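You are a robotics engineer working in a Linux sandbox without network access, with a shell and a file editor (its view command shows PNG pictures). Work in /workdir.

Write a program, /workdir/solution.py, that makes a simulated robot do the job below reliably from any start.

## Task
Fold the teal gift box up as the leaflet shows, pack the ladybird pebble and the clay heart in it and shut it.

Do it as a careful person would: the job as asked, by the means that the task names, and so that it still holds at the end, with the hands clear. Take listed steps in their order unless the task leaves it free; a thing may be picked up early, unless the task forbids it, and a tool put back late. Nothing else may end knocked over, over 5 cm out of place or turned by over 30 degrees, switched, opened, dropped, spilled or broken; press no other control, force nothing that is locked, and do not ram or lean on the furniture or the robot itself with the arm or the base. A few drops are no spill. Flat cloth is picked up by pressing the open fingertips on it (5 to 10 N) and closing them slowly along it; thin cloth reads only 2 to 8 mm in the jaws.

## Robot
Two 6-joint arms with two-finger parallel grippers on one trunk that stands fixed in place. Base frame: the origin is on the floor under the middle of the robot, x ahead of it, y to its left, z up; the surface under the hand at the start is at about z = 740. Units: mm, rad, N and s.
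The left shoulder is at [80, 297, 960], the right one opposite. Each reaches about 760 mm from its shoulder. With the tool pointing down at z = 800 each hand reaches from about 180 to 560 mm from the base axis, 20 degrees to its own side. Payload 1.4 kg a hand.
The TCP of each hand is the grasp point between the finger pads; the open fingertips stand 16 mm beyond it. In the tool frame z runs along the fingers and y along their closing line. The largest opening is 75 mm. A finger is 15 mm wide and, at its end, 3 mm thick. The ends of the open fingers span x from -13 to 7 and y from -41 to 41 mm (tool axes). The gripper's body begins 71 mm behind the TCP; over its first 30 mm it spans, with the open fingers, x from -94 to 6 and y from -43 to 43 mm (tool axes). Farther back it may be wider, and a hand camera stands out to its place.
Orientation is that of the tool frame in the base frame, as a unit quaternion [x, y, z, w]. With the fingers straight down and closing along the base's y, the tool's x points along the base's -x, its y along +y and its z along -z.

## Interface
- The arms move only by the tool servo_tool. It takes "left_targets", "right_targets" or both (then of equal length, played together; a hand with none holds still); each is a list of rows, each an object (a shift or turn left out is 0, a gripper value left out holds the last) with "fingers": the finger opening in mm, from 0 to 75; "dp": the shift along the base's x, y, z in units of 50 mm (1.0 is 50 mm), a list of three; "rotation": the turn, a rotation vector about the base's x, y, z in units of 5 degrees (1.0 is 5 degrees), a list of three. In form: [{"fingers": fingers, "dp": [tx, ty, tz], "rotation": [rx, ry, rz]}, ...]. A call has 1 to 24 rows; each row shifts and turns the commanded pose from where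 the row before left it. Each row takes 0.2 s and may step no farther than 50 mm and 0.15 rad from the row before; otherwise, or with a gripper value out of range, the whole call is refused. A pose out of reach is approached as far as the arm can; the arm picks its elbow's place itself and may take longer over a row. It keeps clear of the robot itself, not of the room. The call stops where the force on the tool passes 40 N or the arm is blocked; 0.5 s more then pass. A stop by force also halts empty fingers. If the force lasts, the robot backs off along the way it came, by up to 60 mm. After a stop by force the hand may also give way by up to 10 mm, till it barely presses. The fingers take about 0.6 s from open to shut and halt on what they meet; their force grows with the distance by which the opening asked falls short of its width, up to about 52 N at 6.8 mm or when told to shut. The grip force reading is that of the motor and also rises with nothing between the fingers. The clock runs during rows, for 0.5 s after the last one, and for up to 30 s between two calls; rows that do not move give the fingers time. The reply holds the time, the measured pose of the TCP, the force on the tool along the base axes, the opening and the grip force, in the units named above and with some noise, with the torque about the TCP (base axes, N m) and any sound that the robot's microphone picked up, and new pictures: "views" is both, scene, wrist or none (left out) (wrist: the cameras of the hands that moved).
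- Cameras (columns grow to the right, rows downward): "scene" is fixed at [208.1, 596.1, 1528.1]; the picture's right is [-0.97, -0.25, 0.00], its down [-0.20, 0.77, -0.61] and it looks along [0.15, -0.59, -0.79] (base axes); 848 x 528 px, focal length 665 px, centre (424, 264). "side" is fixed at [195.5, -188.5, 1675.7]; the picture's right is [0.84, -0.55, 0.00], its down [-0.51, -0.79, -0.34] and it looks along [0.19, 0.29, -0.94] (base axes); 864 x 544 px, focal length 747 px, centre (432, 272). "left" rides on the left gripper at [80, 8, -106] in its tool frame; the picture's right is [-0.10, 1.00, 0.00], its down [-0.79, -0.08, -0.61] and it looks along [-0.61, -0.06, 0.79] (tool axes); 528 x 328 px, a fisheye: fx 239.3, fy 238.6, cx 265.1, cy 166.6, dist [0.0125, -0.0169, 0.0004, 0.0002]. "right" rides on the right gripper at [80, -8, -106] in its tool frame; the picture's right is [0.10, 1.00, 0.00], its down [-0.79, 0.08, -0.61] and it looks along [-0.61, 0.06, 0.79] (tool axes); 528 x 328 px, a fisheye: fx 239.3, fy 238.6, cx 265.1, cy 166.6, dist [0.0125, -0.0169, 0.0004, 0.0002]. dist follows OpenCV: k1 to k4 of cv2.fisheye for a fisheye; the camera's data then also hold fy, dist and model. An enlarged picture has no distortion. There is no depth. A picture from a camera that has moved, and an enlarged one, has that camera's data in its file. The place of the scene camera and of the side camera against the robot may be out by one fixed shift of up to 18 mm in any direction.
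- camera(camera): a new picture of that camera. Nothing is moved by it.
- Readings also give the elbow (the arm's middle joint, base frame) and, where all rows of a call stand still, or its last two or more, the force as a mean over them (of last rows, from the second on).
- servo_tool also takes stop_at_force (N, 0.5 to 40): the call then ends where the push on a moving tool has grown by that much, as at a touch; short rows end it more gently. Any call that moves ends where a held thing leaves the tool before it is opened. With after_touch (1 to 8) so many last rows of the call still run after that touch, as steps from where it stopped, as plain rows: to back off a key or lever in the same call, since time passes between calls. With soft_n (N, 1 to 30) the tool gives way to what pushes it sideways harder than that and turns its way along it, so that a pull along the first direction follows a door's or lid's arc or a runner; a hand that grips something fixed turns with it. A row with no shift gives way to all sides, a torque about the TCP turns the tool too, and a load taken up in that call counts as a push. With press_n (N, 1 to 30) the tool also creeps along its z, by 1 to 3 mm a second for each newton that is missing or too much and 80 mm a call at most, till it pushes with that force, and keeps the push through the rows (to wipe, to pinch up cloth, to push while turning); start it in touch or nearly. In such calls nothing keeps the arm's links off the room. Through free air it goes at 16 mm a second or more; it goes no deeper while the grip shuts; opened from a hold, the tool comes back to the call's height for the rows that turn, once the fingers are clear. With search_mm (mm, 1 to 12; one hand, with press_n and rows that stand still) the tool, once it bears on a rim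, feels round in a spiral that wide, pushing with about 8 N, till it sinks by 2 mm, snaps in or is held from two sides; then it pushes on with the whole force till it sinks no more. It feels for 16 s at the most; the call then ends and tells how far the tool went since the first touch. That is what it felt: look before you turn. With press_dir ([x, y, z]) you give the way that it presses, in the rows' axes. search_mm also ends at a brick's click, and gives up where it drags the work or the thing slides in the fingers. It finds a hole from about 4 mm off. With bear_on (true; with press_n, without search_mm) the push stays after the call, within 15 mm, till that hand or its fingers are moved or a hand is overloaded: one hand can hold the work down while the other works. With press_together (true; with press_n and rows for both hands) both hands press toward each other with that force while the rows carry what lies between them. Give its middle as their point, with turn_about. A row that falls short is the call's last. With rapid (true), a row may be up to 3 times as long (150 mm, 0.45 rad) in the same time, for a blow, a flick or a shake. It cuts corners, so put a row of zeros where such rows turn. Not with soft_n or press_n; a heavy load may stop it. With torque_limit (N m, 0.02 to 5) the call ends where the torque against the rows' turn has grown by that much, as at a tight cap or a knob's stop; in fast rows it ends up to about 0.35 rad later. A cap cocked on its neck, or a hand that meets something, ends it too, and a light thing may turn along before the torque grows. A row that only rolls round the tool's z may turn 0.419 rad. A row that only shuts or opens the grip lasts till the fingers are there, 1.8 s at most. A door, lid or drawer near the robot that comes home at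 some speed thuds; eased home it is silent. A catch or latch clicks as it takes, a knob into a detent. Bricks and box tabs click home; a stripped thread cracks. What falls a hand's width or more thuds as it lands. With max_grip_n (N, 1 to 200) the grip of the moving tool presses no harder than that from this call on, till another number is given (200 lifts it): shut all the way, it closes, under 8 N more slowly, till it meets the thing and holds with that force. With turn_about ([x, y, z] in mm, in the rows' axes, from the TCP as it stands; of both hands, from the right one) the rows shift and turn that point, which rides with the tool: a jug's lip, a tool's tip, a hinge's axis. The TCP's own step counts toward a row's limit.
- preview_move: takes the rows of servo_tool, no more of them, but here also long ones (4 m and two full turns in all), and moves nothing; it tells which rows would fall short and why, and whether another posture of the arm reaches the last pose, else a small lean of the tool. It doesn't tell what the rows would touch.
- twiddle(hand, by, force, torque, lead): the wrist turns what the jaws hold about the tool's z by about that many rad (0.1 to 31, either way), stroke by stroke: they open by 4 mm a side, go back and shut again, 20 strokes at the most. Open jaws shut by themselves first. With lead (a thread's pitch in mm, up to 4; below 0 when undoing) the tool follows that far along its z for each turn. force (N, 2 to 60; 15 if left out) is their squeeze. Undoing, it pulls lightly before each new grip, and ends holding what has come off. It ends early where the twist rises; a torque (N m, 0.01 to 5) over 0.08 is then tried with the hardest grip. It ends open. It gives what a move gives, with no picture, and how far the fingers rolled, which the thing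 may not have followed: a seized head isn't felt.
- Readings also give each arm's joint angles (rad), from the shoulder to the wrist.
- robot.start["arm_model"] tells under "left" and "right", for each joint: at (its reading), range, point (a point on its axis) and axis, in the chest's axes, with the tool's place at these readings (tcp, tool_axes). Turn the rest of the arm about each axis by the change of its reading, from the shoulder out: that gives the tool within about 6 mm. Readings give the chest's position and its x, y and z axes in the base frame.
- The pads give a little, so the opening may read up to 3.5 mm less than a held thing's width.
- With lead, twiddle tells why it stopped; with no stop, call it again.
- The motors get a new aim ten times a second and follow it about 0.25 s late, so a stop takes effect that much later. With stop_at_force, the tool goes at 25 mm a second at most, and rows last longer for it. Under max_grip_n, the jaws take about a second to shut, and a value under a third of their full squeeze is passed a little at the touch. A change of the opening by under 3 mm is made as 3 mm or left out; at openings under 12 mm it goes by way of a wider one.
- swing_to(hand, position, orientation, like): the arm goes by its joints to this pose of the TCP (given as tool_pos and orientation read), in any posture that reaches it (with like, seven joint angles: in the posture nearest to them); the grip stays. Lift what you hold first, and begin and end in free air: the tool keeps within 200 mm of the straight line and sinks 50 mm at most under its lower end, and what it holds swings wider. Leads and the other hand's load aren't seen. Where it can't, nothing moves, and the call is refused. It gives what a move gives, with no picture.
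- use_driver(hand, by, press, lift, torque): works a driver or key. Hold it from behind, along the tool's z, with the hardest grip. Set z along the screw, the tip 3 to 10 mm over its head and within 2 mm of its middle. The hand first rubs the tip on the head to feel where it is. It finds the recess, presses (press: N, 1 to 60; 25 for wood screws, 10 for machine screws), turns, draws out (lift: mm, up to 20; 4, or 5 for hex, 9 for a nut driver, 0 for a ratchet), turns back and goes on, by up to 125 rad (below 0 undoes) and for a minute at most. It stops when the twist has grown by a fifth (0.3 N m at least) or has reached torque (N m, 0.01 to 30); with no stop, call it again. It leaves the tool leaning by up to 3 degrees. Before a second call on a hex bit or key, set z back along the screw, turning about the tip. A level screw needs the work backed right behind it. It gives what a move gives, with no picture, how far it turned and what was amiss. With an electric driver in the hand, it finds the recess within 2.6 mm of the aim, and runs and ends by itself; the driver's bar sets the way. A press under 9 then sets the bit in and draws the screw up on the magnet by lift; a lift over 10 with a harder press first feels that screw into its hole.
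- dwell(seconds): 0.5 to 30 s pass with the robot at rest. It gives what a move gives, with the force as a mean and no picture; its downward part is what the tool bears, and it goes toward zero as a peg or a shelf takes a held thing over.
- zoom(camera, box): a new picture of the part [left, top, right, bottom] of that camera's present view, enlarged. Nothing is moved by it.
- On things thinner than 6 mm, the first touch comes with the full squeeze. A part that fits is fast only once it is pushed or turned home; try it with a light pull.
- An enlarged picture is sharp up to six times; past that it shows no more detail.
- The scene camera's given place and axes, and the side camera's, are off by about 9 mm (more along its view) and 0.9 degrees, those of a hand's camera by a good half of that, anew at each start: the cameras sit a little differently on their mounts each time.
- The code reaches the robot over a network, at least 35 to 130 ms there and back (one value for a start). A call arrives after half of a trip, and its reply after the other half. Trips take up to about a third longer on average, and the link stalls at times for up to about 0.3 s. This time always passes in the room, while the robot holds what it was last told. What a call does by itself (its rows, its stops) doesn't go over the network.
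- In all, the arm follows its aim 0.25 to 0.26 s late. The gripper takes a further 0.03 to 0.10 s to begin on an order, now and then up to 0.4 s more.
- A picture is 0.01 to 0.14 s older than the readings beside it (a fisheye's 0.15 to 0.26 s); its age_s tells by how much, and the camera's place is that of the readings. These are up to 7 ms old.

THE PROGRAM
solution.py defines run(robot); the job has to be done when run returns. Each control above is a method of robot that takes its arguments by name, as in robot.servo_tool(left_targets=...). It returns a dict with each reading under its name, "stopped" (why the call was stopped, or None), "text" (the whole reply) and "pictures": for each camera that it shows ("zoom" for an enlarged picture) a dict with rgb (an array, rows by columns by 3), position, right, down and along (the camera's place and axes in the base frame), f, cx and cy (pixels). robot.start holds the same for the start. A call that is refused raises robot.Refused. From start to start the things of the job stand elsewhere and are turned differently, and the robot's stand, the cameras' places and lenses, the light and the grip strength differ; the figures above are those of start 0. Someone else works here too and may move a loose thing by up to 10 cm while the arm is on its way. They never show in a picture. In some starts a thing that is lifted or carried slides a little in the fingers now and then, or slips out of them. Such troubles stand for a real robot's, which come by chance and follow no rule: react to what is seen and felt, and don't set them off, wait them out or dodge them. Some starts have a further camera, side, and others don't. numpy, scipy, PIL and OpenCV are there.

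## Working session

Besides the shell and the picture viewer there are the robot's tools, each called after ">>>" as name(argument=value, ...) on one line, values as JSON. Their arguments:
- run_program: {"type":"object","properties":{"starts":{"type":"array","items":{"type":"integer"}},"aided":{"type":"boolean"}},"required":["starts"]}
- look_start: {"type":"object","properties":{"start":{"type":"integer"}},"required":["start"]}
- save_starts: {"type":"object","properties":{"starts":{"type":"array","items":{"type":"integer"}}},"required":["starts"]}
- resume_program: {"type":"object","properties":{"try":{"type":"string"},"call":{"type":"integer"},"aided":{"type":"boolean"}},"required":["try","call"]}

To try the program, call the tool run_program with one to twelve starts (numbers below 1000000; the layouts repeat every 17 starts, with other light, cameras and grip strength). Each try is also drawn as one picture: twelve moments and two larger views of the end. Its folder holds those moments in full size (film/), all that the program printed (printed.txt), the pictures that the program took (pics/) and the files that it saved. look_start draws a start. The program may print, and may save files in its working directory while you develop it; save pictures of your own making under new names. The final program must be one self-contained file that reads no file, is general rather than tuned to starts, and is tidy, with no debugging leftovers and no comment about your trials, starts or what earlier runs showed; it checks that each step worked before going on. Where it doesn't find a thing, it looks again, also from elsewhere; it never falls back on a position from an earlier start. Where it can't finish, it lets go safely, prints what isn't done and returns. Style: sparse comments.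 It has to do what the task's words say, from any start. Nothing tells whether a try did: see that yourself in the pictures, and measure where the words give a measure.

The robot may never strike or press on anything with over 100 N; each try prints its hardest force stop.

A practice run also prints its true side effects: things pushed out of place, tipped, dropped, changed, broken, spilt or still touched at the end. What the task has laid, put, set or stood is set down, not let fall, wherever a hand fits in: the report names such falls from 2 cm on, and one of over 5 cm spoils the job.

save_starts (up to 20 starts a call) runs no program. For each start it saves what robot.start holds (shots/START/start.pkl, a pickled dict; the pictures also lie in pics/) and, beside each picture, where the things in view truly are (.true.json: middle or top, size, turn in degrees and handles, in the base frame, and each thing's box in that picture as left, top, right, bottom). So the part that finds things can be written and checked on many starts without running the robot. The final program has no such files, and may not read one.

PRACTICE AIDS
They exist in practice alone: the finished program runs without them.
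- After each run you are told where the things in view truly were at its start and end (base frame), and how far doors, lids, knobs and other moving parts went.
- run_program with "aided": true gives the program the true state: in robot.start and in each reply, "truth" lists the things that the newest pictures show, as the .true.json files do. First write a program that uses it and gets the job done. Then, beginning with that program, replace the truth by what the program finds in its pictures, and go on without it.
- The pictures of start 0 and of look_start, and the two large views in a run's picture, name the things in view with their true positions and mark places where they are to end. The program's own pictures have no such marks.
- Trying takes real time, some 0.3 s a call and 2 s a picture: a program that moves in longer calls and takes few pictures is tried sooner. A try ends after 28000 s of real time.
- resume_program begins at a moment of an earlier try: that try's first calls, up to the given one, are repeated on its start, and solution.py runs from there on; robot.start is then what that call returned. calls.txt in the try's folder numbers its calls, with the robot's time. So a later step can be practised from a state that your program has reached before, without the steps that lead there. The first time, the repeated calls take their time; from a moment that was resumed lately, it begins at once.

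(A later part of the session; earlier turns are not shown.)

```bash
cd /workdir && cat src/e_job.py
```

```text
WALLS = ("front", "back")
SIDE_SPOTS = [(side * 128, 0) for side in NAME]
LOW_SPOTS = SIDE_SPOTS + [(side * x, y) for side in NAME for x, y in ((180, -10), (180, 34), (100, -78), (40, -85))]
SPOTS = LOW_SPOTS + [(side * x, y) for side in NAME for x, y in ((100, 78), (98, 163), (30, 232))]
EAR_WAYS = {
    "back": (((1, 0, 1), FRONTWARD), ((0.7, -0.75, 1), (-0.8, -1, 0))),
    "front": (((0.7, -0.3, 1), OUTWARD), ((0.7, 0.05, 1), OUTWARD)),
}


class Folder(Eyes):
    """The single moves that slide and fold the card."""

    def stroke(self, change, spots):
        """Finds two spots and ways to hold the hands for sliding the blank by change."""
        places = [on_table(*self.place + s * change) for s in steps(0, 1, 1 / max(2, norm(change[:2]) / 14 + abs(change[2]) / 6))]
        tracks = [np.array([apply(B, [*spot, CARD + 1]) for B in places]) for spot in spots]
        tracks = [t for t in tracks if t[:, 0].min() > max(self.table.near_edge + 15, 250)]
        start = self.place

        @cache
        def way(side, i):
            for wrist, camera in (((-0.1, -0.45 * side, 1), (-0.3, -side, 0)), ((-0.35, -0.3 * side, 1), (-1, -0.7 * side, 0)), ((0.1, -0.7 * side, 1), (0.2, -side, 0))):
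                path, fits = [tool(p, wrist, camera) for p in tracks[i]], True
                for s in (0, 1, 0.5):
                    q = self.arms[side].posture(shifted(path[int(s * (len(path) - 1))], 0, 0, 25)) if fits else None
                    self.place = start + s * change
                    fits = q is not None and self.room(side, [q], alone=True).min() > 12
                self.place = start
                if fits:
                    return [inv(self.box) @ T for T in path]

        strain = lambda side, i: np.max(norm(tracks[i][:, :2] - (420, -170 * side), axis=1)) ** 2
        pairs = [(l, r) for l, r in product(range(len(tracks)), repeat=2) if (tracks[l] - tracks[r])[:, 1].min() > 130 and norm(tracks[l][0] - tracks[r][0]) > 190]
        for l, r in sorted(pairs, key=lambda p: strain(-1, p[0]) + strain(1, p[1])):
            if way(-1, l) and way(1, r):
                return {-1: way(-1, l), 1: way(1, r)}

    def slide(self, goal, spots):
        """Presses both hands' tips on the flat card and slides it toward goal."""
        turn = wrap(goal[2] - self.place[2])
        for parts in range(int(abs(turn) / 70) + 1, 9):
            change = turned(goal, self.place[2] + turn / parts) - self.place
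            paths = self.stroke(change, spots)
            if paths:
                break
        else:
            raise Trouble("the blank lies out of reach")
        press = np.array([0, 0, -7.0])
        for side, p in paths.items():
            self.swing(side, shifted(p[0], 0, 0, 30), 0)
        self.move({side: [shifted(p[0], 0, 0, 8), p[0], (p[0], press)] for side, p in paths.items()}, step=15)
        for side, p in paths.items():
            ways = [unit((B - A)[:3, 3]) for A, B in zip(p, p[1:])]
            p = [(shifted(T, *4 * way), press + 3.2 * way) for T, way in zip(p[1:], ways)]
            paths[side] = p + [p[-1], p[-1][0], shifted(p[-1][0], 0, 0, 12), shifted(p[-1][0], 0, 0, 30)]
        self.move(paths)
        self.place = self.place + change

    def rest(self, *sides):
        for side in sides or NAME:
            self.visit(side, ((240, -20, 150), (0.45, -0.1, 1), FRONTWARD), 0)
            if side in self.adrift:
                self.resync(side)

    def hold(self, side, spot, opening, wrist, force=26):
        """Pins the card down with parted fingertips, so that it can't turn either."""
        T = tool((*spot, CARD + 2), wrist, OUTWARD, side)
        if not self.arms[side].load.any():
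            self.swing(side, shifted(backed(T, 15), 0, 0, 20), opening)
            self.go(side, shifted(T, 0, 0, 8), T, (T, -force * UP), step=15)

    def let_go(self, side):
        T = self.aim(side)
        self.go(side, T, shifted(backed(T, 15), 0, 0, 20))

    def prise(self, side, name, edge, by, lean=0, gap=4.0, skew=0):
        """One finger presses the card down behind the crease, the other grips the flap's cut edge, and the hand rolls."""
        panel = PANELS[name]
        camera = side * OUTWARD if panel.out[1] else FRONTWARD
        edge = np.array([*edge, CARD])
        upright = tool(edge + 5.5 * sin(lean) * UP, cos(lean) * UP + sin(lean) * camera, camera)

        def rolled(a, span, at_heel, at_edge, push=0, gap=0):
            heel = edge - (span - gap - 3) * panel.out
            T = turn_about(heel, panel.axis, a - 2.4) @ turn_about(edge, UP, skew) @ shifted(upright, *(gap - span / 2) * panel.out)
            return T, np.r_[-(at_heel + at_edge) * UP - push * panel.out, np.cross(heel - T[:3, 3], (at_edge - at_heel) * UP)]

        T, load = rolled(0, 75, 20, 6, gap=gap)
        self.swing(side, shifted(T, 0, 0, 25), 75)
        self.go(side, shifted(T, 0, 0, 6), T, (T, load), step=10)
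        span = 74 - gap
        self.go(side, *[(*rolled(0, span, 23, 4, 3), 0)] * 5, max_grip_n=14)
        with suppress(Trouble):
            for a in steps(6, by, 6):
                self.go(side, *[(*rolled(b, span - b / 10, 28, -3, 4), 0) for b in (a - 4, a - 2, a)], max_grip_n=16)
                self.show("prise", side)
                if self.arms[side].opening < 50:
                    break
            self.wait(1.5)
        self.snap("prise", side)
        T, load = self.aim(side), rolled(a, span, 25, -3, 3)[1]
        self.go(side, (T, load / 2, 75), (T, load / 4), T, shifted(backed(T, 15), 0, 0, 20), max_grip_n=200)

    def wall_path(self, name, point, wrist, end, forces, bite, openings=(0, 0)):
        """A finger hooks the card's edge at point and then follows its outer face round the wall's hinge."""
        out = PANELS[name].out
        way = lambda a: cos(a) * out + sin(a) * UP
        origin, radius = PANELS[name].hinge + point[0] * OUTWARD, abs(point[1]) - 49
        T, start, path = tool((0, 0, 0), wrist, OUTWARD), self.angles[name], []
        slant = np.degrees(np.arctan2(wrist[2], wrist @ out))
        for a in steps(start, end, min(6, 800 / radius)):
            finger, opening = max(a, slant), round(np.interp(a, (60, 110), openings) / 5) * 5
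            tip = origin + radius * way(a) - bite * way(finger) + np.interp(a - slant, (0, 90), (0 if opening else 4, 1.5)) * way(finger - 90)
            tip[2] = max(tip[2], 4)
            tip += T[:3, 1] * np.sign(T[:3, 1] @ way(slant + 90)) * opening / 2
            path.append((shifted(T, *tip), np.interp(a, (start, start + 20, 100), (0, *forces)) * way(finger + 85), opening))
        return shifted(path[0][0], *8 * out), path

    def swing_wall(self, *how):
        before, path = self.wall_path(*how)
        self.swing(1, backed(before, 35), path[0][2])
        self.go(1, before, *path)
        self.wait(8)
        self.snap("wall")
        back = [T for T, *_ in path[:-13:-1]]
        self.go(1, *back, backed(back[-1], 40))

    def ear_path(self, side, wall):
        """A fingertip takes the ear round low down, where the push has little leverage on the wall."""
        name, sign = (wall + " ear", side), PANELS[wall].out[1]
        first, last = (tool((0, 0, 0), *way, side) for way in EAR_WAYS[wall])
        path = []
        for a in steps(self.angles[name] - 15, 162, 10):
            lean = min(self.angles[wall], 78) + np.interp(a, (-15, 15, 90, 150), (0, 10, 2, -6))
            T = blend(first, last, np.interp(a, (15, 125), (0, 1)))
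            ear = folded({wall: lean, name: a})[name]
            push = ear[:3, 2]
            tip = apply(ear, (side * 114, sign * 63, 0)) - push * (np.abs(push @ T[:3, :2]) @ (5.5, 2.7))
            path.append((shifted(T, *tip), push * np.interp(a - self.angles[name], (0, 20, 70), (0, 3, 1.8))))
        return path

    def fold_ear(self, side, wall):
        path = self.ear_path(side, wall)
        self.swing(side, shifted(backed(path[0][0], 30), *20 * PANELS[wall].out), 0)
        self.go(side, shifted(path[0][0], *10 * PANELS[wall].out), *path, step=12)
        self.wait(4)
        self.snap("ear", side)
        back = [T for T, _ in path[:-11:-1]]
        self.go(side, *back, backed(back[-1], 30))

    def roll_path(self, side):
        """One finger stands the side flap up and takes its edge round over the ears, while the other backs the outer wall."""
        names = [(part, side) for part in ("outer", "top", "inner")]
        start = np.array([self.angles[name] for name in names])
        bite, keys = np.interp(start[1:].sum(), (25, 70), (12, 45)), []  # the leading tip's place, the fingers' slant and forward lean, the opening, the push
        for outer in [start[0], *steps(start[0] + 8, 84, 8)]:
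            angles = np.r_[outer, start[1:] + 9 * (outer > start[0])]
            edge, slant = apply(folded(dict(zip(names, angles)))[names[2]], (side * 210.7, 6, 0)), max(angles.sum(), 55)
            x, z = side * edge[0] - bite * cos(slant) + 3 * sin(slant), max(edge[2] - bite * sin(slant) - 3 * cos(slant), 5)
            keys.append((x, 6 + outer / 5, z, 55, 34 + outer / 12, np.interp(outer, (40, 84), (0, 56)), *1.6 * (outer > start[0]) * np.array([-sin(slant), cos(slant)])))
        keys += [(46, 26, 88, 62, 42, 64, -1.5, -1), (38, 32, 68, 64, 44, 64, 0, -2), (38, 32, 60, 66, 45, 54, 0, -2), (41, 32, 46, 70, 45, 50, 0, -2),
                 (50, 32, 28, 80, 46, 38, 0, -1), (60, 32, 18, 90, 46, 28, 0, 0)]
        path = []
        for x, y, z, slant, lean, opening, *push in keys:
            middle = x + opening / 2 * sin(slant), y, z - opening / 2 * cos(slant)
            T = tool(middle, (cos(slant), -sin(lean) / cos(lean), sin(slant)), FRONTWARD, side)
            path.append((T, (side * push[0], 0, push[1]), opening))
        return path

    def brace(self, side, *walls):
        """The fingers' slanted backs bear on the ears' edges and draw them in, which stands the long walls up."""
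        def spots(s, x):
            frames = folded({**self.angles, **{wall: self.angles[wall] * (1 - s) + 91 * s for wall in walls}})
            return np.array([apply(frames[wall + " ear", side], (side * x, (166.5 - 0.6 * x) * PANELS[wall].out[1], 1.5)) for wall in walls])

        x, path = min(range(109, 120), key=lambda x: abs(np.ptp(spots(0, x)[:, 1]) - 78)), []
        for s in [*steps(0, 1, 0.15), 1, 1]:
            T = shifted(tool((-20, -2.5, 3), (sin(48), 0.1, cos(48)), UP, side), *spots(s, x).mean(0))
            path.append((T, -(5 + 4 * s) * len(walls) * UP, np.clip(np.ptp(spots(s, x)[:, 1]) - 3, 0, 75)))
        self.swing(side, shifted(path[0][0], 0, 0, 25), path[0][2])
        self.go(side, shifted(path[0][0], 0, 0, 6), path[0][0], *path, step=10)

    def steady(self, side, force=6, y=-14, lean=43):
        """Takes hold of a finished side wall."""
        T = tool((79.6, y, 43), (0, -sin(lean), cos(lean)), FRONTWARD, side)
        self.swing(side, shifted(T, 0, -12, 42), 30)
        self.go(side, T, T, step=15)
        self.grip(side, 0, 25)
        self.go(side, (T, (0, 0, -force)))

    def drag(self, side, place):
        """Moves the tray by a finished side wall."""
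        self.steady(side, 0, 15, 35)
        T = inv(self.box) @ on_table(*place) @ self.aim(side)
        self.go(side, T, T, step=12)
        self.place = np.array(place, float)
        self.release(side)

    def release(self, side):
        T = self.aim(side)
        self.go(side, T, T)
        self.grip(side, 30)
        self.go(side, shifted(T, 0, -5, 15), shifted(T, 0, -15, 48), step=15)

    def roll(self, side):
        path = self.roll_path(side)
        before = shifted(path[0][0], 14 * side, 0, 0)
        self.swing(side, backed(before, 30), 0)
        self.go(side, before, *path, step=10)
        self.show("roll", side); self.snap("roll", side, -side)
        self.latch(side)

    def latch(self, side):
        """The palm presses the rolled wall's ridge while the jaws rock its foot across the slot, till the tab clicks."""
        def astride(tilt, force=0, opening=None):
            T = tool((76 + 85 * tilt, 32, 13 if force else 18), (-tilt, -sin(46), cos(46)), FRONTWARD, side)
            return T, np.r_[-force * UP, np.cross(85 * T[:3, 2], force * UP)], opening

        clicks, holder = self.clicks, (self.aim(-side), self.arms[-side].load)
        self.go(side, *[astride(0.05, 0, 20)] * 3, *[astride(0.08, 0, 12)] * 4)
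        tilts = (self.arms[side].opening - 7) / 65 + steps(0.015, -0.06, 0.0035)
        for force in (23, 25, 25, 27, 27, 29, 31, 33):
            try:
                self.go(side, astride(tilts[0], 5), *[astride(tilt, force) for tilt in tilts])
            except Trouble:
                self.move({side: [astride(tilts[-1], 5)], -side: [holder]})
            self.show("latch", side); self.snap("latch", -side)
            tilts = tilts[::-1]
            if self.clicks > clicks:
                break
        self.go(side, *[astride(0.03, 24)] * 8)
        self.go(side, astride(0.02), *[astride(0.02, 0, 26)] * 3, shifted(astride(0.02)[0], 0, 0, 62))

    def bend_tuck(self, side, end):
        """Pinches the tuck flap and tips it forward; then the upper finger alone takes it on round."""
        def hand(tuck, lid, force=0):
            follow = np.interp(tuck, (0, 84, 150), (0, 84, 60))
            opening = 3 + 34 * sin(tuck - follow)
            T = folded({**self.angles, "lid": lid, "tuck": tuck})["tuck"] @ turn_about(np.array([0, 237, 0]), OUTWARD, follow - tuck)
            pinch = np.interp(tuck, (65, 84), (1, 0))
            push = np.r_[(1 - pinch) * np.array([0, -cos(max(tuck + lid, 108)), -sin(max(tuck + lid, 108))]) + pinch * np.array([0, 0.45, 0]), 33 * pinch, 0, 0]
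            return T @ tool((32, 237, opening / 2), (sin(40), cos(40), 0), OUTWARD, side), force * push, opening if tuck > 84 else None

        T = hand(self.angles["tuck"], self.angles["lid"])[0]
        self.swing(side, backed(T, 48), 36)
        self.go(side, T, T, step=20)
        self.grip(side, 0, 30)
        self.go(side, *[hand(a, -3, np.interp(a, (84, end), (6, 4))) for a in steps(self.angles["tuck"], end, 6)])
        self.wait(4)
        self.show("tuck", side); self.snap("tuck", side, -side)
        path = [hand(a, -3)[0] for a in steps(end, 110, 8)]
        self.go(side, *path, shifted(path[-1], 0, 0, 15), shifted(backed(path[-1], 55), 0, 0, 10), step=12)

    def fold_wing(self, side):
        """One finger takes the wing round, then the jaws squeeze it against the lid."""
        lid = folded(self.angles)["lid"]

        def hand(a, opening):
            return lid @ tool((74 + 33 * cos(a), 146, 34 * sin(a) - 3 * cos(a) - opening / 2), (sin(72), cos(72), 0), OUTWARD, side)

        push = lambda a: np.interp(a, (0, 25, 110, 140), (0, 2.8, 2.8, 0)) * np.array([-side * sin(a), -cos(a), 0])
        path = [(hand(a, opening), push(a), opening) for a in steps(self.angles["wing", side], 170, 10) for opening in [np.interp(a, (100, 170), (55, 8))]]
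        self.swing(side, shifted(backed(path[0][0], 25), 0, 20, 0), 55)
        self.go(side, shifted(path[0][0], 0, 10, 0), *path, step=12)
        self.wait(4)
        self.show("wing", side); self.snap("wing", side, -side)
        back = [(T, (0, 0, 0), opening) for T, _, opening in path[:-10:-1]]
        self.go(side, *back, backed(back[-1][0], 45))

    def lean_on(self, side):
        """Sets the parted fingertips on a side wall's outer corner, clear of the lid's way."""
        T = tool((80.5, -10, 59.5), (sin(48), -0.1, cos(48)), FRONTWARD, side)
        self.swing(side, backed(T, 35), 12)
        self.go(side, shifted(T, 3 * side, 0, 8), shifted(T, 2 * side, 0, 0), (T, (0, 0, -6)), (T, (-3 * side, 0, -18)), step=10)

    def shut(self, side):
        """One fingertip curls the tuck flap in while the other brings the lid down."""
        def hand(heel, lean, opening):
            return tool(heel - opening / 2 * np.array([0, cos(lean), sin(lean)]), (0.5, -sin(lean), cos(lean)), OUTWARD, side)

        lid, tuck, path = self.angles["lid"], self.angles["tuck"], []
        for lid, curl in [*product([lid], steps(tuck, 118, 6)), *product(steps(lid, 69, 4)[1:], [118])]:
            frames, lean = folded({**self.angles, "lid": lid, "tuck": curl}), np.interp(lid, (25, 69), (10, 30)) + (118 - curl) / 8
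            front = apply(frames["tuck"], (0, 240, -0.5))
            opening = apply(inv(frames["lid"]), front)[2] / cos(lid - lean) + max(0, 112 - curl) / 3
            heel = front + opening * np.array([0, cos(lean), sin(lean)])
            push = frames["lid"][:3, :3] @ (0, -np.interp(curl, (tuck, 118), (1, 4.2)), np.interp(lid, (20, 50), (0, 2)) * (curl > 112))
            path.append((hand(heel, lean, opening), push, opening))
        self.swing(side, shifted(path[0][0], 0, 0, 30), path[0][2])
        self.go(side, shifted(path[0][0], 0, 0, 6), *path, step=12)
        self.show("shut", side); self.snap("shut", side, -side)
        path = []
        for lid in steps(69, 93, 1):
            lean, wide = np.interp(lid, (69, 73), (30, -2)), np.interp(lid, (69, 71, 74), (opening, opening + 5, 75))
            path.append((hand(apply(turn_about(np.array([0, 49, 62.5]), OUTWARD, lid - 69), heel), lean, wide), (0, 0, -4), wide))
        self.go(side, *path, (path[-1][0], (0, 0, -12)))
        self.wait(8)
        self.show("shut", side); self.snap("shut", side, -side)
        self.go(side, path[-1][0], shifted(path[-1][0], 0, -10, 70))
```

```bash
cd /workdir && cat src/f_job.py
```

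```text
class Job(Folder):
    """The steps in their order, each one checked and tried again where need be."""

    def ensure(self, done, action, *arguments, tries=4):
        why = "it didn't work out"
        for attempt in range(tries):
            try:
                if done():
                    return
                self.attempt = attempt
                action(*arguments)
            except Trouble as trouble:
                why = trouble
                print("trouble:", trouble)
                self.recover()
        if not done():
            raise Trouble(why)

    def clear_hands(self):
        for side, arm in self.arms.items():
            if self.aim(side)[2, 3] < 140:
                with suppress(Trouble):
                    self.go(side, *[(self.aim(side), (0, 0, 0), min(75, arm.opening + 12))] * 4, max_grip_n=200)
                    self.go(side, backed(self.aim(side), 40), shifted(backed(self.aim(side), 50), 0, 0, 20))
            with suppress(Trouble):
                self.rest(side)

    def recover(self):
        self.clear_hands()
        with suppress(Trouble):
            self.look({name: angle for name, angle in self.angles.items() if angle > 3})

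    def plan_places(self):
        """Where the back wall is raised, with the lid still flat, and where the rest is folded."""
        def squeeze(angles, place, room):
            return 6 * max(0, room - self.table.margin(corners(angles, place)).min(), self.table.near_edge + 65 - place[0])

        places = [STATION + (x, y, 0) for x, y in product(range(-120, 61, 10), range(-80, 81, 10))]
        self.station = min(places, key=lambda p: norm((p - STATION - (20, 0, 0)) * (5, 1, 0)) + squeeze({"back": 90}, p, 60))
        yaws = steps(self.place[2], STATION[2], 15)
        self.outset = min((p for p in places if p[0] + 0.4 * p[1] < 372), key=lambda p: norm(p - self.station) + max(squeeze({}, turned(p, yaw), 20) for yaw in yaws))

    def leeway(self, P):
        """How far these points lie from where the card and the hands will pass."""
        places = [*np.linspace(self.place, self.outset, 5), self.station] + [turned(self.outset, yaw) for yaw in steps(self.place[2], STATION[2], 10)]
        card = np.concatenate([dots({}, place) for place in places])[:, :2]
        x, y, _ = np.abs(apply(inv(on_table(*self.station)), np.c_[P, 0 * P[:, 0]]) + (0, 65, 0)).T
        return np.minimum(KDTree(card).query(P)[0] - 12, np.maximum(x - 310, y - 85))

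    def parking(self, item, free):
        P = Table.GRID[::2, ::2, :2].reshape(-1, 2)
        side = -1 if item.place[1] > 0 else 1
        P = P[(P[:, 0] > max(self.table.near_edge + 50, 290)) & (norm(P - self.arms[side].point[0, :2], axis=1) < 540)]
        merit = np.minimum(np.minimum(free(P), self.table.margin(P) + 25), 62) - 0.02 * norm(P - (470, -300 * side), axis=1)
        return P[merit.argmax()]

    def grasps(self, item, leans):
        near = -1 if item.place[1] > 0 else 1
        for side, (x, y, turn), lean in product((near, -near), item.grips, leans):
            hand = tool((-2 * sin(lean), 0, 6), (sin(lean), 0, cos(lean)), OUTWARD)
            poses = [on_table(*item.place) @ frame((x, y, 0), rot(np.radians(turn + flip) * UP)) @ hand for flip in (0, 180)]
            for T in sorted(poses, key=lambda T: T[:2, 0] @ (1, side)):
                if self.roomy(side, [T, shifted(T, 0, 0, 50)], 66):
                    yield side, lean, T

    def carry(self, item, side, start, end, height):
        """Picks the item up and sets it down again; poses are in the robot's frame."""
        arm, start, end = self.arms[side], inv(self.box) @ start, inv(self.box) @ end
        self.rest(-side)
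        self.swing(side, shifted(start, 0, 0, 45), 66)
        self.go(side, start, start, step=12)
        self.grip(side, 0, 14)
        if not 33 < arm.opening < 52:
            raise Trouble(f"the {item.name} wasn't caught")
        self.go(side, shifted(start, 0, 0, 40), step=12, carrying=True)
        item.place = np.r_[(self.box @ end)[:2, 3], 0]
        self.swing(side, backed(end, height), carrying=True)
        self.go(side, backed(end, 6), end, (end, (0, 0, -2)), step=10, carrying=True)
        self.show("carry", side); self.snap("carry", side)
        self.go(side, *[(end, (0, 0, 0), arm.opening + 11)] * 4, backed(end, height), step=12, max_grip_n=200)

    def park(self, item, free):
        self.find(item)
        x, y = self.parking(item, free)
        for (side, lean, T), turn in product(list(self.grasps(item, (0, 20, 32, 43))), (150, 120, 90, 60)):
            camera = np.array([cos(turn), -side * sin(turn), 0])
            end = tool((x, y, T[2, 3]), cos(lean) * UP + sin(lean) * camera, camera)
            if self.roomy(side, [end, backed(end, 40)], 66):
                self.carry(item, side, T, end, 40)
                return self.find(item)
        raise Trouble(f"the {item.name} is out of reach")

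    def pack(self, item, slot):
        self.find(item)
        for side, lean, T in self.grasps(item, (32, 22)):
            return self.carry(item, side, T, self.box @ tool((26 * slot, 2, 9 + (32 - lean) / 3), (0, -sin(32), cos(32)), FRONTWARD), 85)
        self.park(item, lambda P: norm(P - self.place[:2], axis=1) - 160)

    def packed(self, item):
        """Looks into the tray for an item that ought to lie there."""
        if item.place is None or (np.abs(apply(inv(self.box), item.place)[:2]) > (76, 49)).any():
            return False
        side = min(NAME, key=lambda side: abs(self.aim(side)[0, 3]))
        self.swing(side, tool((-20, -25, 130), (0.35, -0.2, 1), OUTWARD, side), 0)
        self.look()
        floor = apply(self.box, list(product(range(-72, 73, 2), range(-46, 47, 2), [14])))
        view = self.view(side, floor)
        self.snap("inside", side); self.note(item.name, 4 * sample(np.uint8(item.colour(view.rgb)), view.project(floor), 0).sum())
        return sample(np.uint8(item.colour(view.rgb)), view.project(floor), 0).sum() > 100

    def lies_at(self, goal, tolerance):
        return norm((self.place - goal)[:2] * (1, 0.7)) < tolerance and abs(wrap(self.place[2] - goal[2])) < tolerance / 3

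    def bring(self, goal, spots, tolerance, tries=10):
        def push():
            miss = np.r_[goal[:2] - self.place[:2], wrap(goal[2] - self.place[2])]
            level = turned(goal, self.place[2])
            cramped = abs(miss[2]) > 25 and norm(level - self.place) > 35 and self.table.margin(apply(self.box, PIVOT))[0] < 235
            self.clear_hands()
            if self.locked(1):
                self.drag(1, goal)
            else:
                self.slide(level if cramped else goal + np.clip(0.2 * miss, -8, 8) * (1, 1, 0.4), spots)
            self.rest()
            self.look(spread=(40, 40, 18))

        self.ensure(lambda: self.lies_at(goal, tolerance), push, tries=tries)

    def centre(self):
        with suppress(Trouble):
            self.bring(self.station, SIDE_SPOTS, 14, 2)

    def raise_back(self):
        self.hold(-1, (165, 18), 40, (0.75, 0, 1), 20)
        if self.angles["back"] < 6:
            self.prise(1, "back", (95, 107), 33, gap=3.5, skew=-5)
            self.rest(1)
            self.look({"back": 12})
        if self.angles["back"] > 5:
            self.swing_wall("back", (80, 195), (0.8, -0.1, 1), 138, (1.5, 1.2), 12)
            self.rest(1)
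            self.look({"back": 77, "lid": 0, ("wing", 1): 0}, {"back": 40}, {})

    def raise_front(self):
        self.centre()
        if self.angles["front"] < 7:
            self.prise(1, "front", (50, -110), 28 + 3 * self.attempt)
            self.rest(1)
            self.look({"front": 12})
        if self.angles["front"] > 6:
            self.hold(-1, (42, 23), 24, (0.5, -0.12, 1))
            self.swing_wall("front", (42, -110), (0.8, -0.25, 1), 132, (6, 3.5), 10, (75, 35))
            self.let_go(-1)
            self.rest()
            self.look({"front": 75}, {})

    def lift(self, side):
        return apply(folded(self.angles)["inner", side], (side * 210.7, 0, 0))[2]

    def lift_flap(self, side):
        self.prise(side, ("inner", side), (side * 210.7, -25), 42, 12, (5, 7, 3.5, 8)[self.attempt])
        self.rest(side)
        self.look({("inner", side): 16})

    def turn_ear(self, side, wall):
        self.centre()
        self.hold(-side, (35, -2), 38, (0.6, -0.03, 1))
        self.fold_ear(side, wall)
        self.rest(side)
        self.look({wall: min(self.angles[wall], 64), (wall + " ear", side): 88}, {(wall + " ear", side): 45}, {})

    def stand_walls(self, side):
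        for wall in WALLS:
            if self.angles[wall] < 69:
                self.brace(side, wall)
                self.snap("prime", side)
                self.let_go(side)
        self.rest(side)
        self.look(dict.fromkeys(WALLS, 72))
        self.brace(side, *WALLS)
        self.bear(side, 18)

    def lock_side(self, side):
        self.centre()
        self.ensure(lambda: self.lift(side) > 7, self.lift_flap, side)
        if self.locked(-side):
            self.steady(-side)
            self.bear(-side, 6)
        else:
            self.stand_walls(-side)
        self.look({"front": 88, "back": 88}, {})
        if min(self.angles[wall] for wall in WALLS) < 83:
            raise Trouble("the long walls don't stand")
        self.roll(side)
        self.rest(side)
        if self.locked(-side):
            self.release(-side)
        else:
            self.let_go(-side)
        self.rest()
        ears = {(wall + " ear", side): 90 for wall in WALLS}
        self.look({"front": 89, "back": 89, **ears, **flap(side, 90, 91, 89)}, *self.half_rolled(side))

    def half_rolled(self, side):
        walls = {} if self.locked(-side) else dict.fromkeys(WALLS, 70)
        return [{**walls, **flap(side, *angles)} for angles in ((50, 30, 75), (50, 0, 78), (45, 5, 25), (10, 5, 80), (0, 0, 20))]

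    def locked(self, side):
        outer, top, inner = (self.angles[name] for name in flap(side, 0, 0, 0))
        return outer > 82 and top + inner > 165

    def hold_tray(self, side):
        if not self.arms[side].load.any():
            self.steady(side, 15)
            self.look()

    def turn_tuck(self):
        self.hold_tray(-1)
        self.bend_tuck(1, 120 + 10 * self.attempt)
        self.rest(1)
        self.look({"lid": 0, "tuck": 70}, {"tuck": 100}, {"tuck": 30}, {})

    def turn_wing(self, side):
        self.hold_tray(-side)
        self.fold_wing(side)
        self.rest(side)
        self.look({"lid": 0, ("wing", side): 98}, {("wing", side): 50}, {})

    def shut_lid(self):
        self.lean_on(-1)
        self.look()
        self.shut(1)
        self.let_go(-1)
        self.rest()
        self.look({"lid": 91, "tuck": 89}, {"lid": 50}, {})

    def prepare(self):
        self.ensure(lambda: self.table, self.survey, tries=3)
        self.plan_places()
        self.mark("survey")
        for item in self.items.values():
            with suppress(Trouble):
                self.ensure(lambda: item.place is not None and self.leeway(item.place[None, :2])[0] > 40, self.park, item, self.leeway, tries=2)
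        self.rest()
        self.look()
        self.mark("parked")
        self.bring(self.outset, SPOTS, 20)

    def raise_walls(self):
        self.ensure(lambda: self.angles["back"] > 62, self.raise_back)
        self.let_go(-1)
        self.rest()
        self.look({"back": 77})
        self.mark("back")
        self.bring(self.station, LOW_SPOTS, 10)
        self.mark("station")
        for side in NAME:
            self.ensure(lambda: self.lift(side) > 8, self.lift_flap, side)
        self.mark("flaps")
        self.ensure(lambda: self.angles["front"] > 62, self.raise_front)

    def turn_ears(self):
        for side in (1, -1):
            for wall in WALLS[::-1]:
                self.ensure(lambda: self.angles[wall + " ear", side] > 72, self.turn_ear, side, wall)
            self.let_go(-side)
            self.rest()
            self.look({wall: self.angles[wall] for wall in WALLS})

    def lock_sides(self):
        for side in (1, -1):
            self.ensure(lambda: self.locked(side), self.lock_side, side)
            self.mark("lock" + NAME[side])

    def pack_items(self):
        self.centre()
        for slot, item in self.items.items():
            self.ensure(lambda: self.packed(item), self.pack, item, slot, tries=6)
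        self.rest()
        self.look()

    def fold_lid(self):
        self.ensure(lambda: self.angles["tuck"] > 52, self.turn_tuck)
        for side in (1, -1):
            self.ensure(lambda: self.angles["wing", side] > 88, self.turn_wing, side)
            self.release(-side)
            self.rest()
            self.look()

    def close(self):
        self.ensure(lambda: self.angles["lid"] > 86, self.shut_lid)

    STEPS = {
        prepare: "laying the blank ready", raise_walls: "raising the front and back walls", turn_ears: "folding the ears in",
        lock_sides: "locking the side walls", pack_items: "packing the pebble and the heart", fold_lid: "folding the lid's flaps", close: "shutting the lid",
    }
```

```bash
cd /workdir && cat src/a_arm.py src/b_box.py
```

```text
import re
from contextlib import suppress
from functools import cache, cached_property
from itertools import product

import cv2
import numpy as np
from scipy import ndimage as ndi
from scipy.optimize import least_squares
from scipy.spatial import KDTree
from scipy.spatial.transform import Rotation

NAME = {-1: "left", 1: "right"}
TABLE = 740.0
TIP = np.array([1.0, 0.0, 16.0])
STIFFNESS = np.array([80.0, 80.0, 80.0, 10.0, 10.0, 10.0])
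FRICTION = np.radians([0.2, 0.36, 0.44, 0.36, 0.24, 0.28])
BACKLASH = np.radians([0.12, 0.04, 0, 0, 0.04, 0.05])
SAG = np.radians([0, 0.05, 0.02, 0.45, 0.5, 0])
WEIGHTS = np.triu(np.ones((6, 6))) * np.array([0, 1.47, 0.98, 0.47, 0.4, 0.6]) * 9.81e-3

# Balls (x, y, z, radius) that cover a finger and the rest of the hand, from the fingertips.
FINGER = np.array([(0, 0, -5, 5), (-6, 0, -17, 9), (-3, 0, -33, 9), (-23, 0, -33, 10), (-9, 3, -55, 15), (-36, 3, -55, 16), (-12, 9, -76, 19), (-48, 8, -76, 21)])
PALM = np.array([(x, y, -102, 21) for x in (-13, -45, -77) for y in (-27, 0, 27)] + [(-45, 0, -138, 35), (-45, 0, -178, 40), (22, 0, -115, 12), (48, 0, -122, 14), (88, 0, -132, 32)])

inv, norm = np.linalg.inv, np.linalg.norm


class Trouble(Exception):
    pass


def cos(deg):
    return np.cos(np.radians(deg))


def sin(deg):
    return np.sin(np.radians(deg))


def rot(v):
    return cv2.Rodrigues(np.asarray(v, float))[0]


def rotvec(R):
    return Rotation.from_matrix(R).as_rotvec()


def unit(v):
    v = np.asarray(v, float)
    return v / (norm(v, axis=-1, keepdims=True) + 1e-12)


def wrap(deg):
    return (deg + 180) % 360 - 180


def steps(a, b, size):
    return np.linspace(a, b, int(np.ceil(abs(b - a) / size)) + 1)


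def frame(p=(0, 0, 0), R=np.eye(3)):
    T = np.eye(4)
    T[:3, :3], T[:3, 3] = R, p
    return T


def twist(x):
    return frame(x[:3], rot(x[3:6]))


def on_table(x, y, yaw):
    return frame([x, y, TABLE], rot([0, 0, np.radians(yaw)]))


def turn_about(point, axis, deg):
    R = rot(np.radians(deg) * np.asarray(axis))
    return frame(point - R @ point, R)


def apply(T, P):
    return np.asarray(P, float) @ T[:3, :3].T + T[:3, 3]


def blend(A, B, s):
    return frame(A[:3, 3] + s * (B - A)[:3, 3], rot(s * rotvec(B[:3, :3] @ A[:3, :3].T)) @ A[:3, :3])


def tool(point, wrist, camera, side=1):
    """Fingertips at point, with the wrist and the camera that way from them; side -1 mirrors all in x."""
    mirror = np.array([side, 1.0, 1.0])
    z, x = -unit(wrist * mirror), camera * mirror
    x = unit(x - z * (z @ x))
    return frame(point * mirror, np.c_[x, np.cross(z, x), z])


def shifted(T, *by):
    return frame(by) @ T


def backed(T, by):
    return T @ frame([0, 0, -by])


def camera_pose(picture):
    return frame(picture["position"], rot(rotvec(np.c_[picture["right"], picture["down"], picture["along"]])))


class Arm:
    """Kinematics of one arm, as its motors read it and as it truly stands."""

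    KEEP = [0, 1, 3, 4, 5, 6]

    def __init__(self, name, start):
        model, chest = start["arm_model"][name], np.array(start["chest position"])
        self.name = name
        self.at, self.range, point, axis = (np.array(model[k])[self.KEEP] for k in ("at", "range", "point", "axis"))
        self.point, self.axis = point + chest, unit(axis)
        self.tcp = frame(model["tcp"] + chest, rot(rotvec(np.array(model["tool_axes"]).T)))
        self.errors = np.zeros(18)  # joint offsets, arm's foot, camera's mount
        self.read(start)
        self.settle()
        self.mount = inv(self.reading) @ camera_pose(start["pictures"][name])

    def read(self, reply):
        get = lambda key: np.array(reply[f"{self.name}_{key}"])
        self.reading = frame(get("tool_pos"), Rotation.from_quat(get("orientation")).as_matrix())
        self.q = self.solve(self.reading, get("joint angles")[self.KEEP], self.nominal)[0]
        self.opening = float(get("opening"))

    def settle(self):
        self.command, self.aim_q, self.load, self.lead = self.reading, self.q, np.zeros(6), np.zeros(6)

    def nominal(self, q):
        R, t = np.eye(3), np.zeros(3)
        points, axes = np.empty((6, 3)), np.empty((6, 3))
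        for j, (p, a) in enumerate(zip(self.point, self.axis)):
            points[j], axes[j] = R @ p + t, R @ a
            R = R @ rot(a * (q[j] - self.at[j]))
            t = points[j] - R @ p
        return frame(t, R) @ self.tcp, points, axes

    def true(self, q):
        T, points, axes = self.nominal(q)
        centres = np.array([points[0], points[1:3].mean(0), points[2:4].mean(0), *points[4:], apply(T, [-44, 0, -95])])
        lever = WEIGHTS @ centres - WEIGHTS.sum(1)[:, None] * points
        torque = axes[:, 1] * lever[:, 0] - axes[:, 0] * lever[:, 1]
        T, points, axes = self.nominal(q + self.errors[:6] + SAG * torque)
        foot = frame(self.point[0]) @ twist(self.errors[6:12]) @ frame(-self.point[0])
        return foot @ T @ frame(TIP), apply(foot, points), axes @ foot[:3, :3].T

    def camera(self, q):
        return self.true(q)[0] @ frame(-TIP) @ self.mount @ twist(self.errors[12:])

    def solve(self, goal, q, model):
        for _ in range(30):
            T, points, axes = model(q)
            miss = np.r_[goal[:3, 3] - T[:3, 3], 200 * rotvec(goal[:3, :3] @ T[:3, :3].T)]
            if norm(miss) < 0.03:
                break
            J = np.c_[np.cross(axes, T[:3, 3] - points), 200 * axes]
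            step = np.linalg.solve(J @ J.T + (20 + miss @ miss / 4) * np.eye(6), J @ miss)
            q = np.clip(q + step * min(1, 0.5 / np.abs(step).max()), *self.range.T)
        return q, norm(miss)

    def posture(self, goal):
        """Joint angles for goal, or None if the arm can't take it with room to spare."""
        out = apply(goal, [-45, 0, -182]) - self.point[0]
        q, miss = self.solve(goal, np.array([-np.arctan2(out[1], out[0]), 0.8, 1.5, 0.8, 1.57, 0]), self.true)
        spare = min(*(q - self.range[:, 0]), *(self.range[:, 1] - q))
        bulk = apply(goal, [[88, 0, -132], [-45, 0, -110], [-45, 0, -182]])
        near_trunk = (bulk[:, 0] < [203, 240, 230]) & (bulk[:, 2] < 950)
        cramped = near_trunk.any() or norm((bulk[0] - self.point[0])[:2]) < 120
        return q if miss < 1 and spare > 0.08 and q[2] > 0.55 and not cramped else None

    def balls(self, q, opening):
        T, points, axes = self.true(q)
        finger = FINGER + (0, opening / 2, 0, 0)
        hand = np.r_[finger, finger * (1, -1, 1, 1), PALM]
        links = [apply(T, [-45, 0, -182]) + 68 * axes[4], *np.linspace(points[3], points[2], 5)]
        return np.c_[np.r_[apply(T, hand[:, :3]), links], np.r_[hand[:, 3], [40] * 6]]

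    @property
    def pose(self):
        return self.true(self.q)[0]

    @property
    def aim(self):
        return self.true(self.aim_q)[0]

    @property
    def torque(self):
        T, points, axes = self.true(self.aim_q)
        return np.c_[np.cross(axes, T[:3, 3] - points), axes] @ self.load / 1000

    @property
    def links(self):
        return self.q - BACKLASH * self.lead / FRICTION - 1.35 * SAG * self.torque

    def target(self, goal, load):
        """The command that brings the tips to goal and has the soft joints push there with load."""
        q = self.solve(goal, self.aim_q, self.true)[0]
        self.lead = np.clip(self.lead + 1.6 * (q - self.aim_q), -FRICTION, FRICTION)
        self.aim_q, self.load = q, load
        return self.nominal(q + self.lead + self.torque * (1 / STIFFNESS + SAG))[0]

    def row(self, target, opening):
        old, new = self.command, self.command if target is None else target
        shift, turn = (new - old)[:3, 3], rotvec(new[:3, :3] @ old[:3, :3].T)
        part = 1 / max(1, norm(shift) / 49, norm(turn) / 0.148)
        self.command = blend(old, new, part)
        row = {"dp": (part * shift / 50).tolist(), "rotation": (part * np.degrees(turn) / 5).tolist()}
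        return row if opening is None else dict(row, fingers=float(opening))


CARD = 3.0
PIVOT = np.array([0.0, 37, 0])  # the flat blank needs least room to turn about this point
CORNER = [(47.5 + 20 * cos(a), 241 + 20 * sin(a)) for a in (0, 30, 60, 90)]

# The flat blank, x along its length and y toward the lid. name: parent, hinge point, way out from it, outline.
MIDDLE = {
    "base": (None, (0, 0), (0, 1), [(83, -49), (83, 49)]),
    "front": ("base", (0, -49), (0, -1), [(80, -110), (80, -49)]),
    "back": ("base", (0, 49), (0, 1), [(80, 49), (80, 110)]),
    "lid": ("back", (0, 110), (0, 1), [(72.3, 110), (72.3, 204.3)]),
    "tuck": ("lid", (0, 204.3), (0, 1), [(67.5, 204.3), *CORNER]),
}
PAIRED = {
    "front ear": ("front", (80, 0), (1, 0), [(80, -108.3), (100, -106.5), (125, -91.5), (125, -52.5), (80, -52.5)]),
    "back ear": ("back", (80, 0), (1, 0), [(80, 52.5), (125, 52.5), (125, 91.5), (100, 106.5), (80, 108.3)]),
    "wing": ("lid", (72.3, 0), (1, 0), [(72.3, 112.5), (92, 119.5), (101, 126), (113, 138), (124.3, 153), (124.3, 181), (72.3, 199.6)]),
    "outer": ("base", (83, 0), (1, 0), [(83, -50.6), (144.2, -50.6), (144.2, 50.6), (83, 50.6)]),
    "top": ("outer", (144.2, 0), (1, 0), [(144.2, -46.5), (151, -46.3), (151, 46.3), (144.2, 46.5)]),
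    "inner": ("top", (151, 0), (1, 0), [(151, -46.3), (210.7, -43.8), (210.7, 43.8), (151, 46.3)]),
}


class Panel:
    def __init__(self, parent, hinge, out, outline):
        self.parent, self.outline = parent, np.array(outline, float)
        self.hinge, self.out = np.array([*hinge, CARD / 2]), np.array([*out, 0.0])
        self.axis = np.cross(self.out, [0, 0, 1])
        self.normals = unit(np.roll(self.outline, -1, 0) - self.outline)[:, ::-1] * (1, -1)

    def finish(self, children):
        """Sets up the solid's bounding planes, which of them are teal, and points along its edges."""
        middles = (self.outline + np.roll(self.outline, -1, 0)) / 2
        creases = np.any([np.abs((middles - p.hinge[:2]) @ p.out[:2]) < 0.1 for p in (self, *children)], 0)
        sides = np.c_[self.normals, np.zeros(len(middles)), -np.sum(self.normals * middles, 1)]
        self.planes, self.teal = np.r_[sides, [(0, 0, 1, -CARD), (0, 0, -1, 0)]], np.r_[creases, True, True]
        self.corners = np.c_[self.outline, np.full(len(middles), CARD / 2)]
        self.middle = self.corners.mean(0)
        self.radius = norm(self.corners - self.middle, axis=1).max() + 1
        edges = zip(self.outline, np.roll(self.outline, -1, 0) - self.outline, self.normals)
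        self.rim = np.array([(*a + s * unit(d), z, *n, 0) for a, d, n in edges for s in np.arange(2, norm(d) - 1, 4) for z in (0, CARD)])
        grid = np.array(list(product(range(-200, 201, 16), range(-104, 261, 16), [CARD / 2])))
        self.dots = grid[self.beyond(grid) < 0]

    def beyond(self, P):
        return (P[..., :2] @ self.normals.T - np.sum(self.normals * self.outline, 1)).max(-1)

    def distance(self, P):
        return np.hypot(np.maximum(self.beyond(P), 0), P[..., 2] - CARD / 2)


def make_panels():
    panels = {name: Panel(*spec[:3], spec[3] + [(-x, y) for x, y in spec[3][::-1]]) for name, spec in MIDDLE.items()}
    for side in NAME:
        for name, (parent, hinge, _, outline) in PAIRED.items():
            parent = (parent, side) if parent in PAIRED else parent
            panels[name, side] = Panel(parent, (side * hinge[0], 0), (side, 0), [(side * x, y) for x, y in outline[::side]])
    for name, panel in panels.items():
        panel.finish([child for child in panels.values() if child.parent == name])
        panel.hinges = [name, *panels[panel.parent].hinges] if panel.parent else []
    return panels


PANELS = make_panels()
HINGES = list(PANELS)[1:]


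def folded(angles, place=None):
    """For each panel, the transform from the flat blank to its folded place."""
    frames = {"base": np.eye(4) if place is None else on_table(*place)}
    for name in HINGES:
        panel = PANELS[name]
        frames[name] = frames[panel.parent] @ turn_about(panel.hinge, panel.axis, angles.get(name, 0))
    return frames


def dots(angles, place=None):
    return np.concatenate([apply(T, PANELS[name].dots) for name, T in folded(angles, place).items()])


def corners(angles, place):
    return np.concatenate([apply(T, PANELS[name].corners) for name, T in folded(angles, place).items()])


def turned(place, yaw):
    return np.r_[apply(on_table(*place), PIVOT)[:2] - apply(on_table(0, 0, yaw), PIVOT)[:2], yaw]


def flap(side, *angles):
    return dict(zip([("outer", side), ("top", side), ("inner", side)], angles))
```

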